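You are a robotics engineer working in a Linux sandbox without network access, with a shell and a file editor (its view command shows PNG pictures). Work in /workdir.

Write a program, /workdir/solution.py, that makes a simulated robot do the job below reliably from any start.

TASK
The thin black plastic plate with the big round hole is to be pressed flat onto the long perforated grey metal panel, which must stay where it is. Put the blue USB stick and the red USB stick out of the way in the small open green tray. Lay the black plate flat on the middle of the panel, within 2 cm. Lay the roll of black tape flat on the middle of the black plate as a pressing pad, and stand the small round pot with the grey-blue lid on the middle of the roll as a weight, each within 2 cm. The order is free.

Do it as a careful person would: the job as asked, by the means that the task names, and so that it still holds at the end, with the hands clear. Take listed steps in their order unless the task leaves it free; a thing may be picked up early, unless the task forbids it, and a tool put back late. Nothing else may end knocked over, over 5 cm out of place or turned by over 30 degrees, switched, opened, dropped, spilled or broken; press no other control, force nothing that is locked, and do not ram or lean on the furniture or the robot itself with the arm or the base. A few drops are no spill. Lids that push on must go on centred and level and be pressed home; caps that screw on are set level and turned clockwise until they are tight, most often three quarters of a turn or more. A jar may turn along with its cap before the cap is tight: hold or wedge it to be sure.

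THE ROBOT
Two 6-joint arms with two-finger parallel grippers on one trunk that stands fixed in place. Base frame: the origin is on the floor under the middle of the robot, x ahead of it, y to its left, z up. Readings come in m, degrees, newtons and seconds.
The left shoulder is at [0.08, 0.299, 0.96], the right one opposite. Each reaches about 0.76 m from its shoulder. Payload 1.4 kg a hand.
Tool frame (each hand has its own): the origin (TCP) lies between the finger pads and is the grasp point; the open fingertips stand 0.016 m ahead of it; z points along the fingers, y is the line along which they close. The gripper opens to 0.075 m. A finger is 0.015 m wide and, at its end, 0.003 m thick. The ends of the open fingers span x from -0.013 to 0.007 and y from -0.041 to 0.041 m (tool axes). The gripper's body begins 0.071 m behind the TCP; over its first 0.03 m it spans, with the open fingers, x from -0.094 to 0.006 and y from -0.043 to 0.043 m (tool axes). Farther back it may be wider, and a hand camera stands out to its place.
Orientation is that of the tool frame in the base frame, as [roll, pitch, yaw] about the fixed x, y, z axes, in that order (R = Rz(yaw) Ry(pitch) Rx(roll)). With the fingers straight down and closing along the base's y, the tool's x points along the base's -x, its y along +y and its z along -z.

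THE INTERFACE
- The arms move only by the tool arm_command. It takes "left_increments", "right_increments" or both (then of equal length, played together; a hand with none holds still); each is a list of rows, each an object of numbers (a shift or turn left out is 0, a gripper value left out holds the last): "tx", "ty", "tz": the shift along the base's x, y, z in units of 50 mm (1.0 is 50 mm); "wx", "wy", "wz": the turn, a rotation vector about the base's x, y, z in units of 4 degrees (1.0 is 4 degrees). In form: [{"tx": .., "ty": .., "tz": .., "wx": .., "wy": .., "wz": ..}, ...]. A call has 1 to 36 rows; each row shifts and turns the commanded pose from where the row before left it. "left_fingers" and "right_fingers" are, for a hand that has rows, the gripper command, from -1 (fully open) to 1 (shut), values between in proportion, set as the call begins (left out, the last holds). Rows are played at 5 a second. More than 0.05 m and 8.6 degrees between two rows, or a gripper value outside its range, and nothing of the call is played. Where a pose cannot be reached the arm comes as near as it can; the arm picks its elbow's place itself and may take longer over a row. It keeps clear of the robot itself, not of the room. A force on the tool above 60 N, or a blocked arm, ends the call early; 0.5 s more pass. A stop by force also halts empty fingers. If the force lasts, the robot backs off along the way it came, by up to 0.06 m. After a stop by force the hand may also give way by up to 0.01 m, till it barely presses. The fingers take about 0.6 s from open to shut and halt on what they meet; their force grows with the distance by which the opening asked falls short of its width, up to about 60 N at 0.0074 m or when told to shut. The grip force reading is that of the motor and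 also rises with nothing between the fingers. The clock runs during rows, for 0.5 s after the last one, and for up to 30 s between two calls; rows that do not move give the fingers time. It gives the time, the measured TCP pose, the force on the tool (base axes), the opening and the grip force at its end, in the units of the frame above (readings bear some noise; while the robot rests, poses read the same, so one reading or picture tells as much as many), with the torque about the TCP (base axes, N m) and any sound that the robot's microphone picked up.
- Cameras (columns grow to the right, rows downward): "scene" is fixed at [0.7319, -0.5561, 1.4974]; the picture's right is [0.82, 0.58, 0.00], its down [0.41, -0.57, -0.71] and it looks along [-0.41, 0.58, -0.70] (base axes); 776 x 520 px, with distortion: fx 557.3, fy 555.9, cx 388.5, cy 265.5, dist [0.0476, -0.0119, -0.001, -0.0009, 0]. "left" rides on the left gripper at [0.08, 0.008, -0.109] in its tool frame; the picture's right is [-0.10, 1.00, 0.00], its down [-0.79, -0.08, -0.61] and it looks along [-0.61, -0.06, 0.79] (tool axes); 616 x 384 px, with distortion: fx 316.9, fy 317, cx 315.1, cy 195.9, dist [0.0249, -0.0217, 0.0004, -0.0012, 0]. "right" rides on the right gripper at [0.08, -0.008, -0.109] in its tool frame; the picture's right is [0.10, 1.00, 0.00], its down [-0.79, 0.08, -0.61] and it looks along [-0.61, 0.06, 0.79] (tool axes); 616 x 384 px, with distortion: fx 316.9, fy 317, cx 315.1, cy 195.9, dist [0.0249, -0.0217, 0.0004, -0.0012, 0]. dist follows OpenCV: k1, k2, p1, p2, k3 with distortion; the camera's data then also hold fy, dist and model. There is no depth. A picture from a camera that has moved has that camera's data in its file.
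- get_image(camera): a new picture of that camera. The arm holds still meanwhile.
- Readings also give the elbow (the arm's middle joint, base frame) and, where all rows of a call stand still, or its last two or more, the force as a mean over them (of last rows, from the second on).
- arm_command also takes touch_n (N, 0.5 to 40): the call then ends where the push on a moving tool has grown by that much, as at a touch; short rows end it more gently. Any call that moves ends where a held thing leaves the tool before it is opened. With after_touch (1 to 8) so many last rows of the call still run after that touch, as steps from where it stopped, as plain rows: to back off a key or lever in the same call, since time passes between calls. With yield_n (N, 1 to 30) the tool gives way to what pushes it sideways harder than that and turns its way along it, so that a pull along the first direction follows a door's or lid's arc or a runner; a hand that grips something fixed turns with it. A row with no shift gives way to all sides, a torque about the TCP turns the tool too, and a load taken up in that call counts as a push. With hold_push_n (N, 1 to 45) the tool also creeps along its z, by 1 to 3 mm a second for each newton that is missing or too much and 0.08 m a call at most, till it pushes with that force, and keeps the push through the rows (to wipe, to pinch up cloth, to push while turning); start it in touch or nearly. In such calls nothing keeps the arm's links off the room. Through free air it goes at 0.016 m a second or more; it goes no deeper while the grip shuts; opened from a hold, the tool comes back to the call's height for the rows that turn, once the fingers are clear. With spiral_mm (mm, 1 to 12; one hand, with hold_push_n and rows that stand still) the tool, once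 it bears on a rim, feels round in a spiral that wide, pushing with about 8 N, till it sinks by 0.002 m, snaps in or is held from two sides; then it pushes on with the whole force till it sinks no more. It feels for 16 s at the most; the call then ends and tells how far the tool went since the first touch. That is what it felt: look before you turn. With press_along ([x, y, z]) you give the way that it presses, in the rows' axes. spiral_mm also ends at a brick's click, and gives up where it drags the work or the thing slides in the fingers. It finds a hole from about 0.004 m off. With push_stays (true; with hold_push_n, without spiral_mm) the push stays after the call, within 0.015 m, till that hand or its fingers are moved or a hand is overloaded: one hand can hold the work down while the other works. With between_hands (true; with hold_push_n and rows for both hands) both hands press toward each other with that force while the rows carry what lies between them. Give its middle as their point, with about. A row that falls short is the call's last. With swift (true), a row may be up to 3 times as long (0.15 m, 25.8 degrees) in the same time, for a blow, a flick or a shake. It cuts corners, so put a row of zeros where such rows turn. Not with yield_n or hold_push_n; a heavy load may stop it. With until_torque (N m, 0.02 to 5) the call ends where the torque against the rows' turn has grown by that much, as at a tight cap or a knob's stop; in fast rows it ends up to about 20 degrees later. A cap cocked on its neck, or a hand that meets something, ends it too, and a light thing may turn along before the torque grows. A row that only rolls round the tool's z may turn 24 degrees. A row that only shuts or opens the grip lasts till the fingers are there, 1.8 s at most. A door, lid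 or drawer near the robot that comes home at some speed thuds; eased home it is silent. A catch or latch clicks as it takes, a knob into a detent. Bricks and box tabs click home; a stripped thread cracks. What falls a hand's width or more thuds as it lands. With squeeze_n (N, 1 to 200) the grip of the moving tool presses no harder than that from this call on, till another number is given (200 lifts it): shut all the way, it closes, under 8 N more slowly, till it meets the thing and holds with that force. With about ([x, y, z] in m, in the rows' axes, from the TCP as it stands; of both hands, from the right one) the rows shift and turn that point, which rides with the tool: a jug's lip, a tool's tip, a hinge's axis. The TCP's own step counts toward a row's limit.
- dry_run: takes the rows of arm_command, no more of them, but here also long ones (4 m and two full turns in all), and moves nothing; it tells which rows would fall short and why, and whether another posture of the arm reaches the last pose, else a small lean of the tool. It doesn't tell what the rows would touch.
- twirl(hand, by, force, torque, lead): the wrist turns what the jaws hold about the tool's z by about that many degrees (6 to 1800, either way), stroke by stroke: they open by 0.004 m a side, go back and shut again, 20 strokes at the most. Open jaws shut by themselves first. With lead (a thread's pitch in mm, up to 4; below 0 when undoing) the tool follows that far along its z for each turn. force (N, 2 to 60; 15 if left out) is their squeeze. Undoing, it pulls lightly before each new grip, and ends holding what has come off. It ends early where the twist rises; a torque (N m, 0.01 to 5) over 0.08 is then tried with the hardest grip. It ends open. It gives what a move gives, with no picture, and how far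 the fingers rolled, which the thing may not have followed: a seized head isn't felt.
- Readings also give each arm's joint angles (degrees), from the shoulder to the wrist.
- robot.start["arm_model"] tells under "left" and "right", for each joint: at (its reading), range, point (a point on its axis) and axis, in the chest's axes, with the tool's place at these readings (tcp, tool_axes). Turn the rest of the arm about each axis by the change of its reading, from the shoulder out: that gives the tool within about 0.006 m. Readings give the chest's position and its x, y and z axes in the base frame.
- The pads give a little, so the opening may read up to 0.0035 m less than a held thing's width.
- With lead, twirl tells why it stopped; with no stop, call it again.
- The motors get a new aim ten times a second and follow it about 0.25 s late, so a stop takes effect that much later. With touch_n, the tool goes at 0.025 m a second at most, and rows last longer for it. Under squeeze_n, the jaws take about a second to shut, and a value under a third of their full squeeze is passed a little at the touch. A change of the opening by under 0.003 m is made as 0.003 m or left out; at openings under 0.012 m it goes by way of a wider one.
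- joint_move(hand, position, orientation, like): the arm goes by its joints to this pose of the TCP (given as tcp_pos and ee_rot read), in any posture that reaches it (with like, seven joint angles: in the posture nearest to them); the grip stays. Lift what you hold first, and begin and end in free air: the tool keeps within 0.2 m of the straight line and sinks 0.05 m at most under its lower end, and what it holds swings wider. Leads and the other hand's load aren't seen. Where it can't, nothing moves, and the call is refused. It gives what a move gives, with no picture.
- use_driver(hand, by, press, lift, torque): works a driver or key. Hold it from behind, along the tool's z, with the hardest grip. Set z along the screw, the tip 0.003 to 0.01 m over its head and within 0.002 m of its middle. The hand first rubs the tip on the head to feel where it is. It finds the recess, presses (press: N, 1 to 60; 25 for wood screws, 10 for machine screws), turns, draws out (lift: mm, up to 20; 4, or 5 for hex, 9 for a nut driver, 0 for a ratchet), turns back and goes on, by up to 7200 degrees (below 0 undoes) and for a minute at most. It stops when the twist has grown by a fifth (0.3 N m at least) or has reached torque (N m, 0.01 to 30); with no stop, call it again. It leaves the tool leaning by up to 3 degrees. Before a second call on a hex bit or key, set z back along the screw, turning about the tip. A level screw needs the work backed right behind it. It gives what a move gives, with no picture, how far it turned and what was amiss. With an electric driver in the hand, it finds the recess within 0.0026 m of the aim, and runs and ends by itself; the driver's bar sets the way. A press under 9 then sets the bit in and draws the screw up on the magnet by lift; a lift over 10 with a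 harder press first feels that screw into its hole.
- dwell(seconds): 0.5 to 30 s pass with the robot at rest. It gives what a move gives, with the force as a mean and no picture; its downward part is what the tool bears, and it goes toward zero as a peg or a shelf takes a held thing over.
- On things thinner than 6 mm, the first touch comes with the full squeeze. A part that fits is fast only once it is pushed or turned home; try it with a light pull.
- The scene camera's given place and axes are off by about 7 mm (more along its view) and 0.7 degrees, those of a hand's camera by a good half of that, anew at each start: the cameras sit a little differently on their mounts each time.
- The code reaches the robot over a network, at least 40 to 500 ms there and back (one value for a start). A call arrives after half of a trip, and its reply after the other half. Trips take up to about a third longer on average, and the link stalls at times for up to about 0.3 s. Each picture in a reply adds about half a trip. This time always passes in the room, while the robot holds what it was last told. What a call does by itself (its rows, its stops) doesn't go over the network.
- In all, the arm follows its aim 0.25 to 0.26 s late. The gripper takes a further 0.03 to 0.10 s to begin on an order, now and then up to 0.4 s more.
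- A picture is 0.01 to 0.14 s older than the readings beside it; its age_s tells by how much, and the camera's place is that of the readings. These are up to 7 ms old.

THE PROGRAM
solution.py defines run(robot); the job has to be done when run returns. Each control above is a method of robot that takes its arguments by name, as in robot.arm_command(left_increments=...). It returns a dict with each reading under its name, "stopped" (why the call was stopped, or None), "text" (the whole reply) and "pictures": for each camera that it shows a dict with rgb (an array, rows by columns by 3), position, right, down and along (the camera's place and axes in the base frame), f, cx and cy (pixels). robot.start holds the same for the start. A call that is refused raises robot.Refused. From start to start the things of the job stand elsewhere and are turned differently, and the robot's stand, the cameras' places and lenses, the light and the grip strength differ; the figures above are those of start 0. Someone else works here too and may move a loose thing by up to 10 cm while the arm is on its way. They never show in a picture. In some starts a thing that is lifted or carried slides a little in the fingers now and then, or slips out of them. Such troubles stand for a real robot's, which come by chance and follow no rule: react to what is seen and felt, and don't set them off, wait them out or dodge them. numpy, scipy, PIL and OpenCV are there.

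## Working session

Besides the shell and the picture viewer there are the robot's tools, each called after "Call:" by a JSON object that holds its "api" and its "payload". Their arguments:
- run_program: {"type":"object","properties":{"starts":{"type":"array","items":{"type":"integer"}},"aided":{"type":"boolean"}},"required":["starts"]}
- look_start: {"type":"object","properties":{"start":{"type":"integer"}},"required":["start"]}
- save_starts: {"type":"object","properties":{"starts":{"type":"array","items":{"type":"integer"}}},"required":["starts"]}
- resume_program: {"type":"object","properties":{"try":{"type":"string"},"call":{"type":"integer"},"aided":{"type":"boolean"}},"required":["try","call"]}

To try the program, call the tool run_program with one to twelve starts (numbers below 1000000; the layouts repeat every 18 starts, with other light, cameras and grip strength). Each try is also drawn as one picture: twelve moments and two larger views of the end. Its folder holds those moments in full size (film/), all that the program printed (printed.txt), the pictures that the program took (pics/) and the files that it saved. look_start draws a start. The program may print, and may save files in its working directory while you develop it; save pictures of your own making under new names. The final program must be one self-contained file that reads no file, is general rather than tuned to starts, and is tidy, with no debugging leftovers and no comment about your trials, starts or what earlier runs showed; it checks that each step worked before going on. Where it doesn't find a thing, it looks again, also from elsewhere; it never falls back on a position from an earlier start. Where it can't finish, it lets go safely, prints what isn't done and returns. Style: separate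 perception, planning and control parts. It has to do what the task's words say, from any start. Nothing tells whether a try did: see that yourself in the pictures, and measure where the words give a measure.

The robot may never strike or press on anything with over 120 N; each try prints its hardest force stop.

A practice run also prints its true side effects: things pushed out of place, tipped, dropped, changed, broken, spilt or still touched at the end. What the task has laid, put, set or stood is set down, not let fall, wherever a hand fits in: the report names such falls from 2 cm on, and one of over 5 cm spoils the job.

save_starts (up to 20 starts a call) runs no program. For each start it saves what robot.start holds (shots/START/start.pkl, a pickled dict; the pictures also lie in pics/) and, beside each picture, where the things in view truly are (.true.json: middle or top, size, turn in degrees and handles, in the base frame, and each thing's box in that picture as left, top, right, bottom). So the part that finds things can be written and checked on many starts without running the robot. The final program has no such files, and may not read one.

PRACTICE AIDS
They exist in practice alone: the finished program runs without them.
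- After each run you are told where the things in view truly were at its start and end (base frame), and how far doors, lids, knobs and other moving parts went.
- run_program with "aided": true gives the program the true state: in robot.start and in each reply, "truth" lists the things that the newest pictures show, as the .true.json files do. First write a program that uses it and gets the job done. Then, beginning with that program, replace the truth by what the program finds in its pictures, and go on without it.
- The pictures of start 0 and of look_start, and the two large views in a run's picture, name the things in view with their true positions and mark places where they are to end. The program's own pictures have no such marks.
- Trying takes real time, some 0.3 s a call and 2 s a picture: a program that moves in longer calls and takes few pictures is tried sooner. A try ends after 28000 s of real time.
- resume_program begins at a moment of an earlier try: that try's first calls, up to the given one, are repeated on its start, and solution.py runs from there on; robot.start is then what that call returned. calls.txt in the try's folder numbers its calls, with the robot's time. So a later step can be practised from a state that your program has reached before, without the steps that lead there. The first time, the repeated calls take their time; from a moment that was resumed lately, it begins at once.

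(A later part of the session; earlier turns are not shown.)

```bash
cd /workdir/dev && ls -la . src && cat build.sh && cat src/10_head.py src/20_models.py src/25_kinds.py
```

```text
.:
total 223320
drwxr-xr-x 4 agent agent      4096 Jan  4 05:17 .
drwxr-xr-x 7 agent agent      4096 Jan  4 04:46 ..
drwxr-xr-x 2 agent agent      4096 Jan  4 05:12 __pycache__
-rw-r--r-- 1 agent agent        48 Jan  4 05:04 build.sh
-rw-r--r-- 1 agent agent    236195 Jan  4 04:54 calib.pkl
-rw-r--r-- 1 agent agent       747 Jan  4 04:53 calib_data.py
-rw-r--r-- 1 agent agent      1847 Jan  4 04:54 calib_fit.py
-rw-r--r-- 1 agent agent      1573 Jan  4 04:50 kin.py
-rw-r--r-- 1 agent agent      2117 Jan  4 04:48 lib.py
-rw-r--r-- 1 agent agent       487 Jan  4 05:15 mkviews.py
-rw-r--r-- 1 agent agent      2572 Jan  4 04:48 mosaic.py
-rw-r--r-- 1 agent agent   3000128 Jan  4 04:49 panel_mean.npy
-rw-r--r-- 1 agent agent      4950 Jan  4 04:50 panelfit.py
-rw-r--r-- 1 agent agent     57672 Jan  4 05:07 sights.pkl
-rw-r--r-- 1 agent agent     36384 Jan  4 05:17 sol.py
drwxr-xr-x 2 agent agent      4096 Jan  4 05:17 src
-rw-r--r-- 1 agent agent       752 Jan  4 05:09 t2.out
-rw-r--r-- 1 agent agent       822 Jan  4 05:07 t2.py
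-rw-r--r-- 1 agent agent      1602 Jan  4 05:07 t3.py
-rw-r--r-- 1 agent agent      1010 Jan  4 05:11 t4.py
-rw-r--r-- 1 agent agent      1949 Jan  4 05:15 t5.py
-rw-r--r-- 1 agent agent       939 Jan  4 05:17 t6.py
-rw-r--r-- 1 agent agent      1040 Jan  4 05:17 t6r.py
-rw-r--r-- 1 agent agent       782 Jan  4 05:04 t_panel.py
-rw-r--r-- 1 agent agent 225253628 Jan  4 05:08 views004.pkl

src:
total 56
drwxr-xr-x 2 agent agent  4096 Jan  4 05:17 .
drwxr-xr-x 4 agent agent  4096 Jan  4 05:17 ..
-rw-r--r-- 1 agent agent  3590 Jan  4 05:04 10_head.py
-rw-r--r-- 1 agent agent  2247 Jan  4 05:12 20_models.py
-rw-r--r-- 1 agent agent  1893 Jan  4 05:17 25_kinds.py
-rw-r--r-- 1 agent agent 10993 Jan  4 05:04 30_view.py
-rw-r--r-- 1 agent agent  7093 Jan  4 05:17 35_find.py
-rw-r--r-- 1 agent agent  6239 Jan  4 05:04 50_calib.py
-rw-r--r-- 1 agent agent   811 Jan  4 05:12 60_plan.py
-rw-r--r-- 1 agent agent  3518 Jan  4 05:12 70_control.py
cat /workdir/dev/src/*.py > /workdir/dev/sol.py
"""Put two USB sticks in a tray and stack a plate, a tape roll and a pot on a metal panel.

The arms' readings are some degrees off, so each arm is first calibrated by looking at the
perforated panel. From then on things are measured and moved in one common, level frame.
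Lengths are in metres and angles in radians unless a name or comment says otherwise.

Parts: geometry, models, perception, calibration, planning, control, and the job itself.
"""

from dataclasses import dataclass, replace
from itertools import product

import cv2
import numpy as np
from scipy import ndimage
from scipy.optimize import least_squares
from scipy.spatial.transform import Rotation

MM = 0.001
DEG = np.pi / 180
UP = np.array([0.0, 0.0, 1.0])


# ======================================================================================
# Geometry
# ======================================================================================

def rotation(vector):
    """The matrix of a rotation vector."""
    return cv2.Rodrigues(np.asarray(vector, float))[0]


def rotation_vector(matrix):
    return cv2.Rodrigues(matrix)[0].ravel()


def nearest_rotation(matrix):
    u, _, vt = np.linalg.svd(matrix)
    return u @ vt


def circle(radius, centre=(0.0, 0.0), corners=32):
    angles = np.arange(corners) * 2 * np.pi / corners
    return np.c_[np.cos(angles), np.sin(angles)] * radius + centre


def rectangle(length, width, centre=(0.0, 0.0), rounding=0.0):
    """Corners of a rectangle, anticlockwise, with its corners rounded by the given radius."""
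    points = []
    for quadrant, (sx, sy) in enumerate(((1, 1), (-1, 1), (-1, -1), (1, -1))):
        for part in (0.0, 0.5, 1.0) if rounding else (0.0,):
            angle = (quadrant + part) * np.pi / 2
            points.append((sx * (length / 2 - rounding) + rounding * np.cos(angle),
                           sy * (width / 2 - rounding) + rounding * np.sin(angle)))
    return np.array(points) + centre


def at_height(outline, height):
    return np.c_[outline, np.full(len(outline), height)]


@dataclass(frozen=True, eq=False)
class Pose:
    """A rigid placement: origin p and axes R (as columns)."""
    p: np.ndarray
    R: np.ndarray

    @staticmethod
    def level(position, yaw=0.0):
        return Pose(np.array(position, float), rotation(UP * yaw))

    @property
    def yaw(self):
        return np.arctan2(self.R[1, 0], self.R[0, 0])

    def __matmul__(self, other):
        return Pose(self.p + self.R @ other.p, self.R @ other.R)

    def inverse(self):
        return Pose(-self.R.T @ self.p, self.R.T)

    def to_world(self, points):
        return np.asarray(points, float) @ self.R.T + self.p

    def to_local(self, points):
        return (np.asarray(points, float) - self.p) @ self.R

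    def shifted(self, shift):
        return Pose(self.p + shift, self.R)

    def raised(self, height):
        return self.shifted(UP * height)

    def stepped(self, step):
        """This pose after a step (shift, rotation vector) given in the outer axes."""
        return Pose(self.p + step[:3], rotation(step[3:]) @ self.R)

    def step_to(self, other):
        return np.r_[other.p - self.p, rotation_vector(other.R @ self.R.T)]

    def distance_to(self, other):
        """Horizontal distance between the origins."""
        return float(np.linalg.norm((other.p - self.p)[:2]))


def tool_axes(yaw=0.0, pitch=0.0, roll=0.0):
    """Axes of a hand that looks towards yaw, its fingers pitched forward from straight down."""
    return Rotation.from_euler("ZYX", [yaw, -pitch, roll]).as_matrix() @ np.diag([-1.0, 1.0, -1.0])


# ======================================================================================
# Models of the panel, the loose things and the hand
# ======================================================================================

PANEL_THICKNESS = 2 * MM
PANEL_OUTLINE = MM * np.array([
    (-175.2, -58.3), (-170.4, -59.1), (-169.9, -64.4), (-158.8, -64.9), (-158.8, -73.4),
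    (-151.9, -73.4), (-151.9, -66.0), (-88.8, -66.0), (-88.3, -64.1), (-39.0, -66.3),
    (-37.9, -62.6), (53.8, -62.8), (54.3, -65.7), (62.3, -65.7), (62.8, -64.1), (108.4, -63.6),
    (109.0, -40.3), (138.6, -40.6), (140.8, -53.8), (156.7, -55.1), (156.1, -67.6),
    (151.9, -67.6), (151.9, -73.2), (160.4, -73.2), (163.5, -66.3), (163.5, -51.8),
    (172.4, -51.4), (174.2, 5.3), (175.3, 73.6), (-22.0, 73.4), (-170.5, 66.6), (-174.2, 46.4)])
PANEL_HOLES = [circle(r * MM, (x * MM, y * MM)) for x, y, r in (
    (-152.4, -24.7, 5), (-129.5, -25.2, 5), (-106.3, -25.2, 5), (-83.6, -25.6, 5),
    (-152.3, -4.4, 5), (-129.6, -4.9, 5), (-152.6, 17.0, 5), (-129.7, 17.1, 5),
    (-151.7, 37.4, 5), (-128.8, 38.2, 5), (-105.6, 38.8, 5), (-82.3, 38.6, 5),
    (-59.2, 57.1, 5), (-60.6, -46.5, 5), (-37.6, -46.4, 5), (-14.6, -46.9, 5),
    (-38.0, -26.1, 5), (-37.7, -3.8, 5), (-37.4, 17.7, 5), (9.0, -3.5, 5), (35.3, -31.5, 4.8),
    (54.8, -24.8, 5), (77.8, -45.6, 5), (101.5, -23.4, 5), (148.3, -24.3, 5),
    (-100.8, 8.4, 14.8), (86.0, 27.5, 9.4))]
PANEL_HOLES += [rectangle(w * MM, h * MM, (x * MM, y * MM)) for x, y, w, h in (
    (-0.1, -34.9, 15.2, 9.8), (20.9, -35.2, 15.2, 9.8),
    (-18.6, -19.8, 9.6, 16.4), (-18.4, 2.6, 9.6, 17.5))]
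PANEL_MARKS = np.vstack([[hole.mean(0) for hole in PANEL_HOLES], PANEL_OUTLINE[[0, 16, 26, 28, 30]]])

FULL_OPENING = 75 * MM
FINGER_REACH = 16 * MM
# Cross-sections of a finger from its tip back: z, x from, x to (tool axes), thickness.
FINGER_SECTIONS = MM * np.array([(15.5, -6, 5.5, 2.5), (-16, -30, 6, 7), (-52, -53, 6, 23.5),
                                 (-70, -66, 6, 23.5)])
FINGER_APEX = MM * np.array([5.8, 1.0, 14.8])


def finger_corners(opening, side, section):
    z, x_from, x_to, thickness = section
    return np.array([(x, side * (opening / 2 + t), z) for x in (x_from, x_to) for t in (0, thickness)])


@dataclass(frozen=True, eq=False)
class Prism:
    outline: np.ndarray
    bottom: float
    top: float

    @property
    def corners(self):
        return np.vstack([at_height(self.outline, self.bottom), at_height(self.outline, self.top)])


@dataclass(frozen=True, eq=False)
class Kind:
    """What a loose thing looks like. Its frame lies in its underside, x along its length."""
    name: str
    colour: str
    body: Prism
    extra: Prism = None
    markings: tuple = ()
    hole: np.ndarray = None
    symmetry: float = 2 * np.pi

    @property
    def height(self):
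        return self.body.top

    @property
    def corners(self):
        return np.vstack([part.corners for part in (self.body, self.extra) if part])

    @property
    def radius(self):
        return np.linalg.norm(self.corners[:, :2], axis=1).max()


STICK_BODY = Prism(MM * rectangle(44.5, 17.5, (-6.8, 0), 2.5), 1.2 * MM, 8.2 * MM)
STICK_PLUG = Prism(MM * rectangle(14, 12, (22, 0)), 2.3 * MM, 6.7 * MM)
PLATE_HOLE, PLATE_HOLE_RADIUS = MM * np.array([30.3, 2.3]), 17 * MM
TRAY_INSIDE, TRAY_FLOOR = MM * np.array([96, 66]), 2 * MM

RED_STICK = Kind("red USB stick", "red", STICK_BODY, STICK_PLUG)
BLUE_STICK = Kind("blue USB stick", "blue", STICK_BODY, STICK_PLUG)
TRAY = Kind("green tray", "green", Prism(MM * rectangle(100, 70, rounding=8), 0, 30 * MM),
            markings=(MM * rectangle(98, 68, rounding=7),), symmetry=np.pi)
PLATE = Kind("black plate", "black", Prism(MM * rectangle(135, 82, rounding=6), 0, 4 * MM),
             hole=circle(PLATE_HOLE_RADIUS, PLATE_HOLE))
TAPE = Kind("tape roll", "dark", Prism(circle(31 * MM), 0, 19 * MM),
            markings=(circle(31 * MM), circle(20.7 * MM), circle(17.5 * MM)), symmetry=0.0)
POT = Kind("pot", "slate", Prism(circle(22.5 * MM), 22 * MM, 31 * MM), Prism(circle(21.5 * MM), 0, 22 * MM),
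           symmetry=0.0)
STICKS = (RED_STICK, BLUE_STICK)
```

```bash
cd /workdir/dev && cat src/30_view.py src/35_find.py
```

```text
# ======================================================================================
# Perception
# ======================================================================================

@dataclass(frozen=True, eq=False)
class View:
    """A picture with its lens, its camera's pose and the mask of what the hand leaves free."""
    rgb: np.ndarray
    lens: np.ndarray
    distortion: np.ndarray
    pose: Pose
    free: np.ndarray

    @staticmethod
    def of(picture):
        axes = np.stack([picture["right"], picture["down"], picture["along"]], axis=1)
        lens = np.array([[picture["f"], 0, picture["cx"]],
                         [0, picture.get("fy", picture["f"]), picture["cy"]], [0, 0, 1.0]])
        return View(picture["rgb"], lens, np.array(picture.get("dist", np.zeros(5)), float),
                    Pose(np.array(picture["position"], float), nearest_rotation(axes)),
                    np.ones(picture["rgb"].shape[:2], np.float32))

    def seen_from(self, pose):
        return replace(self, pose=pose)

    def project(self, points):
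        local = self.pose.to_local(points)
        depth = np.maximum(local[..., 2], 1e-3)
        x, y = local[..., 0] / depth, local[..., 1] / depth
        r2 = np.minimum(x * x + y * y, 2.0)
        k1, k2, p1, p2, k3 = self.distortion
        gain = 1 + r2 * (k1 + r2 * (k2 + r2 * k3))
        u = x * gain + 2 * p1 * x * y + p2 * (r2 + 2 * x * x)
        v = y * gain + 2 * p2 * x * y + p1 * (r2 + 2 * y * y)
        return np.stack([self.lens[0, 0] * u + self.lens[0, 2], self.lens[1, 1] * v + self.lens[1, 2]], -1)

    def rays(self, pixels):
        ideal = cv2.undistortPoints(np.asarray(pixels, float).reshape(-1, 1, 2), self.lens, self.distortion)
        return at_height(ideal.reshape(-1, 2), 1.0) @ self.pose.R.T

    def top_view(self, frame, half_size, step, *images):
        """Resamples images onto the x-y plane of a frame; the frame's origin is the middle pixel."""
        nx, ny = np.round(np.broadcast_to(half_size, 2) / step).astype(int)
        x, y = np.meshgrid(np.arange(-nx, nx + 1) * step, np.arange(-ny, ny + 1) * step)
        pixels = self.project(frame.to_world(np.dstack([x, y, 0 * x]))).astype(np.float32)
        return [cv2.remap(image, pixels, None, cv2.INTER_LINEAR) for image in images]

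    def without_hand(self, tool, opening):
        """This view with the fingers and the gripper's body masked out."""
        parts = [np.vstack([finger_corners(opening, side, a), finger_corners(opening, side, b)])
                 for side in (-1, 1) for a, b in zip(FINGER_SECTIONS, FINGER_SECTIONS[1:])]
        parts.append(MM * np.array(list(product((5, -60), (-65, 65), (-62, -110)))))
        hand = np.zeros(self.free.shape, np.uint8)
        for part in parts:
            cv2.fillConvexPoly(hand, cv2.convexHull(self.project(tool.to_world(part)).astype(np.int32)), 1)
        return replace(self, free=1 - cv2.dilate(hand, np.ones((7, 7))).astype(np.float32))


def edge_field(image, faint):
    """Edge directions as doubled angles, of unit length wherever the contrast exceeds `faint`."""
    image = np.atleast_3d(cv2.GaussianBlur(image, (0, 0), 1.0))
    gy, gx = np.gradient(image, axis=(0, 1))
    strength = (gx * gx + gy * gy).sum(2) + faint ** 2
    field = np.dstack([(gx * gx - gy * gy).sum(2), (2 * gx * gy).sum(2)]) / strength[..., None]
    return field.astype(np.float32)


def edges_from_above(view, frame, half_size, step, faint):
    """The edge field of a top view, blank where the picture shows nothing, and that mask."""
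    rgb, free = view.top_view(frame, half_size, step, view.rgb, view.free)
    red, green, blue = np.moveaxis(np.log(rgb.astype(np.float32) + 10), 2, 0)
    channels = np.dstack([(red + green + blue) / 3, 1.5 * (red - (green + blue) / 2), 0.7 * (green - blue)])
    free = cv2.erode((free > 0.99).astype(np.float32), np.ones((7, 7)))
    return edge_field(channels, faint) * free[..., None], free


def drawing(layers, half_size, step):
    """Paints (outline, value) layers onto the same grid that View.top_view samples."""
    fine = 4
    half = np.round(np.broadcast_to(half_size, 2) / step).astype(int)
    canvas = np.zeros((2 * half[::-1] + 1) * fine, np.float32)
    for outline, value in layers:
        corners = (outline / step + half + 0.5) * fine - 0.5
        cv2.fillPoly(canvas, [np.round(corners * 16).astype(np.int32)], float(value), shift=4)
    return cv2.resize(canvas, None, fx=1 / fine, fy=1 / fine, interpolation=cv2.INTER_AREA)


def peak(scores):
    """The highest score and its offset (x, y) from the middle of the map, to a fraction of a pixel."""
    row, column = np.unravel_index(scores.argmax(), scores.shape)
    offset = []
    for index, line in ((column, scores[row]), (row, scores[:, column])):
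        fraction = 0.0
        if 0 < index < len(line) - 1:
            before, top, after = line[index - 1:index + 2]
            fraction = 0.5 * (before - after) / min(before + after - 2 * top, -1e-9)
        offset.append(index + fraction - (len(line) - 1) / 2)
    return float(scores[row, column]), np.array(offset)


@dataclass(frozen=True, eq=False)
class PanelSighting:
    """A camera pose measured against the panel, with the covariance of a step from it."""
    camera: Pose
    covariance: np.ndarray
    marks: int


class PanelFinder:
    """Finds the panel by its outline and holes. The panel's frame lies in its top face."""
    HALF_SIZE = np.array([204, 104]) * MM
    MIN_MARKS = 14

    def __init__(self):
        layers = [(PANEL_OUTLINE, 1)] + [(hole, 0) for hole in PANEL_HOLES]
        self.templates = {step: edge_field(drawing(layers, self.HALF_SIZE, step * MM), 0.1)
                          for step in (1, 2, 4)}

    def best_match(self, view, frames, spread, step):
        """The best score, and its frame, among the given frames each shifted by up to `spread`."""
        template, best = self.templates[step], (-1.0, None)
        for frame in frames:
            field, _ = edges_from_above(view, frame, self.HALF_SIZE + spread, step * MM, 0.02)
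            score, offset = peak(cv2.matchTemplate(field, template, cv2.TM_CCORR) / (template ** 2).sum())
            if score > best[0]:
                best = (score, frame @ Pose.level([*offset * step * MM, 0]))
        return best

    def refine(self, view, frame, turns, rises, spread):
        """Tries small turns, and heights along the line of sight, around a frame."""
        sight = (view.pose.p - frame.p) / (view.pose.p - frame.p)[2]
        frames = [Pose.level(frame.p + sight * rise, frame.yaw + turn) for turn in turns for rise in rises]
        return self.best_match(view, frames, spread, 2)

    def search(self, view, centre, heights):
        """Looks for the panel anywhere round a place; returns a score and its frame."""
        rough = [self.best_match(view, [Pose.level([*centre, height], yaw) for height in heights], 0.28, 4)
                 for yaw in np.arange(0, 360, 4) * DEG]
        rough.sort(key=lambda match: -match[0])
        return max((self.refine(view, frame, np.arange(-3, 4) * DEG, np.arange(-24, 25, 8) * MM, 12 * MM)
                    for _, frame in rough[:4]), key=lambda match: match[0])

    def match_marks(self, view, frame, spread, patch):
        """Finds the holes and corners one by one; returns their model points and pixels."""
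        field, _ = edges_from_above(view, frame, self.HALF_SIZE + spread * MM, MM, 0.01)
        found, places = [], []
        for index, mark in enumerate(PANEL_MARKS):
            size = np.ptp(PANEL_HOLES[index]  - mark) / 2 / MM + 4 if index < len(PANEL_HOLES) else 12
            half = max(patch, int(size))
            x, y = np.round((mark + self.HALF_SIZE) / MM).astype(int) - half
            template = self.templates[1][y:y + 2 * half + 1, x:x + 2 * half + 1]
            window = field[y:y + 2 * (half + spread) + 1, x:x + 2 * (half + spread) + 1]
            score, offset = peak(cv2.matchTemplate(window, template, cv2.TM_CCORR) / (template ** 2).sum())
            if score > 0.4 and np.abs(offset).max() < spread:
                found.append(mark)
                places.append(mark + offset * MM)
        found, places = (at_height(np.reshape(points, (-1, 2)), 0.0) for points in (found, places))
        return found, view.project(frame.to_world(places))

    def sight(self, view, panel, rough):
        """Measures the camera's pose against the panel; `rough` if the view's pose is far off."""
        frame = panel
        if rough:
            height = view.pose.p[2] - panel.p[2]
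            _, frame = self.refine(view, panel, np.arange(-10, 11, 2) * DEG,
                                   height * np.array([-0.1, -0.05, 0, 0.05, 0.1]), 70 * MM)
        camera, prior = view.pose, np.repeat([0.03, 0.1], 3)
        for spread, patch in ((9, 24), (7, 14), (4, 9), (3, 9)):
            marks, pixels = self.match_marks(view.seen_from(camera), frame, spread, patch)
            if len(marks) < 6:
                return None
            points, frame = panel.to_world(marks), panel

            def misfit(step):
                seen = view.seen_from(view.pose.stepped(step)).project(points)
                return np.r_[(seen - pixels).ravel(), step / prior]

            start = least_squares(misfit, view.pose.step_to(camera), x_scale=0.01).x
            fit = least_squares(misfit, start, loss="cauchy", f_scale=0.7, x_scale=0.01)
            camera = view.pose.stepped(fit.x)
        good = int((np.linalg.norm(fit.fun[:-6].reshape(-1, 2), axis=1) < 1.2).sum())
        if good < max(self.MIN_MARKS, 0.7 * len(marks)):
            return None
        return PanelSighting(camera, 0.6 ** 2 * np.linalg.inv(fit.jac.T @ fit.jac + np.diag(prior ** -2)), good)


def finger_apexes(opening):
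    x, y, z = FINGER_APEX
    return np.array([(x, side * (opening / 2 + y), z) for side in (-1, 1)])


def find_fingertips(views, expected):
    """Pixels of the open fingers' apexes, from several pictures of one hand camera, or None."""
    zoom, half = 4, 32
    grey = np.max([cv2.GaussianBlur(view.rgb.mean(2).astype(np.float32), (0, 0), 0.6) for view in views], axis=0)
    tips = []
    for side, (u, v) in zip((-1, 1), np.round(expected).astype(int)):
        crop = cv2.resize(grey[v - half:v + half + 1, u - half:u + half + 1], None, fx=zoom, fy=zoom,
                          interpolation=cv2.INTER_CUBIC)
        dark, light = np.percentile(crop, (2, 70))
        labels, _ = ndimage.label(crop < (dark + light) / 2)
        bottom = labels[-1][labels[-1] > 0]
        if light < 1.3 * dark or not len(bottom):
            return None
        rows, columns = np.nonzero(labels == np.bincount(bottom).argmax())
        advance = -rows - 0.3 * side * columns
        apex = advance > advance.max() - zoom
        if rows.min() == 0:
            return None
        tips.append((np.array([columns[apex].mean(), rows[apex].mean()]) + 0.5) / zoom - 0.5 + (u - half, v - half))
    return np.array(tips)


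def table_colour(view, panel):
    """The colour of the lit table top beside the panel, as this camera renders it."""
    rgb, free = view.top_view(panel, (0.5, 0.14), 5 * MM, view.rgb, view.free)
    bare = drawing([(rectangle(0.37, 0.16), 1)], (0.5, 0.14), 5 * MM) < 0.5
    pixels = rgb[bare & (free > 0.99)].astype(np.float32)
    brightness = pixels.sum(1)
    low, high = np.percentile(brightness, (55, 90))
    return np.median(pixels[(brightness >= low) & (brightness <= high)], axis=0)


def ramp(values, start, end):
    return np.clip((values - start) / (end - start), 0, 1)


def colour_cue(colour, rgb, free, table, step):
    """How much each pixel of a top view looks like the named colour, from 0 to 1."""
    logs = np.log(cv2.GaussianBlur(rgb.astype(np.float32), (0, 0), 0.7) / table + 0.08) - np.log(1.08)
    light, red, blue = logs.mean(2), logs[..., 0] - logs[..., 1], logs[..., 2] - logs[..., 1]
    if colour == "red":
        return ramp(red, 0.15, 0.45)
    if colour == "blue":
        return ramp(blue, 0.12, 0.32) * ramp(blue + red, -0.08, 0.08)
    if colour == "green":
        return ramp(-red - blue, 0.12, 0.32) * ramp(-blue, -0.03, 0.05)
    if colour == "slate":
        return ramp(blue - red, 0.1, 0.22) * ramp(blue - red, 0.7, 0.55) * ramp(blue, 0.0, 0.07)
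    neutral = ramp(np.hypot(red, blue), 0.3, 0.18)
    if colour == "black":
        return ramp(light, -0.65, -1.15) * neutral
    size = int(0.09 / step)
    surroundings = ndimage.maximum_filter(np.where(free > 0.99, light, -3), size)
    surroundings = ndimage.minimum_filter(np.where(free > 0.99, surroundings, 3), size)
    return ramp(surroundings - light, 0.15, 0.5) * neutral


@dataclass(frozen=True, eq=False)
class Found:
    """A thing's pose, how well its colour and its edges matched, and the share of it in sight."""
    pose: Pose
    colour: float
    edges: float
    visible: float

    @property
    def score(self):
        return (self.colour + self.edges) / 2


class ThingFinder:
    """Finds things that lie flat by matching their models to a top view of one picture."""
    RIM = 6 * MM

    def __init__(self, view, table):
        self.view, self.table = view, table

    def cue(self, kind, frame, half_size, step):
        rgb, free = self.view.top_view(frame, half_size, step, self.view.rgb, self.view.free)
        free = (free > 0.99).astype(np.float32)
        return (colour_cue(kind.colour, rgb, free, self.table, step) * free).astype(np.float32), free

    def candidates(self, kind, centre, spread, count=5):
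        """Places with a patch of the thing's colour and about its size, best first."""
        step = 3 * MM
        cue, _ = self.cue(kind, Pose.level(centre + UP * kind.height), np.add(spread, kind.radius), step)
        width = np.ptp(kind.body.outline, axis=0).mean() / step
        response = cv2.GaussianBlur(cue, (0, 0), 0.25 * width) - cv2.GaussianBlur(cue, (0, 0), 0.8 * width)
        rows, columns = np.nonzero((response == ndimage.maximum_filter(response, int(width))) & (response > 0.05))
        order = np.argsort(-response[rows, columns])[:count]
        offsets = (np.c_[columns, rows][order] - np.array(cue.shape[::-1]) // 2) * step
        return centre + at_height(offsets, 0.0)

    def templates(self, kind, pose, half_size, step):
        """Where the thing's colour, its surroundings and its edges would show in the top view."""
        eye = self.view.pose.p - pose.p

        def cast(points):
            points = points @ pose.R.T
            flat = eye + (points - eye) * ((kind.height - eye[2]) / (points[:, 2:] - eye[2]))
            return cv2.convexHull(flat[:, :2].astype(np.float32))[:, 0]

        body = [(cast(kind.body.corners), 1)]
        if kind.hole is not None:
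            rims = [cast(at_height(kind.hole, z)) for z in (0, kind.height)]
            body.append((cv2.intersectConvexConvex(*rims)[1][:, 0], 0))
        extra = [(cast(kind.extra.corners), 2)] if kind.extra else []
        markings = [(cast(at_height(line, kind.height)), 2 + index % 2) for index, line in enumerate(kind.markings)]
        inside, whole = drawing(body, half_size, step), drawing(extra + body, half_size, step).clip(0, 1)
        reach = 2 * int(self.RIM / step) + 1
        outside = cv2.dilate(whole, cv2.getStructuringElement(cv2.MORPH_ELLIPSE, (reach, reach))) - whole
        return inside, outside, edge_field(drawing(extra + body + markings, half_size, step), 0.1)

    def fit(self, kind, centre, yaws, spread, step):
        """The best match among the given yaws, within `spread` of a place."""
        def match(image, template):
            return cv2.matchTemplate(image, template, cv2.TM_CCORR)

        eye = self.view.pose.p - centre
        slant = np.linalg.norm(eye[:2]) / max(eye[2] - kind.height, 0.02)
        half_size = step * np.ceil((kind.radius + self.RIM + kind.height * min(slant, 3)) / step + 2)
        window, frame = half_size + step * np.ceil(spread / step), Pose.level(centre + UP * kind.height)
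        cue, free = self.cue(kind, frame, window, step)
        field, sharp = edges_from_above(self.view, frame, window, step, 0.025)
        best = None
        for yaw in yaws:
            inside, outside, edges = self.templates(kind, Pose.level(centre, yaw), half_size, step)
            weight = (edges ** 2).sum(2)
            visible = match(sharp, weight) / weight.sum()
            colour = (match(cue, inside) / np.maximum(match(free, inside), 0.6 * inside.sum())
                      - match(cue, outside) / np.maximum(match(free, outside), 0.6 * outside.sum()))
            edge = match(field, edges) / (np.maximum(visible, 0.6) * weight.sum())
            score, offset = peak((colour + edge) / 2)
            if best is None or score > best.score:
                column, row = np.round(offset).astype(int) + len(edge) // 2
                best = Found(Pose.level(centre + [*offset * step, 0], yaw),
                             *(float(scores[row, column]) for scores in (colour, edge, visible)))
        return best

    def polish(self, kind, found):
        for turns, spread, step in ((np.arange(-2, 3) * 3 * DEG, 5 * MM, 1.2 * MM),
                                    (np.arange(-2, 3) * DEG, 2.4 * MM, 0.8 * MM)):
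            found = self.fit(kind, found.pose.p, found.pose.yaw + (turns if kind.symmetry else np.zeros(1)), spread, step)
        return found

    def near(self, kind, centre, spread=30 * MM):
        """The best match close to a place on the thing's support, whatever its quality."""
        yaws = np.arange(0, kind.symmetry, 9 * DEG) if kind.symmetry else [0.0]
        return self.fit(kind, np.asarray(centre, float), yaws, spread, 2 * MM)

    def search(self, kind, centre, spread):
        """The best match in a region of the support, or None."""
        matches = [self.near(kind, place) for place in self.candidates(kind, np.asarray(centre, float), spread)]
        matches = sorted(matches, key=lambda found: -found.score)[:2]
        return max((self.polish(kind, found) for found in matches), key=lambda found: found.score, default=None)
```

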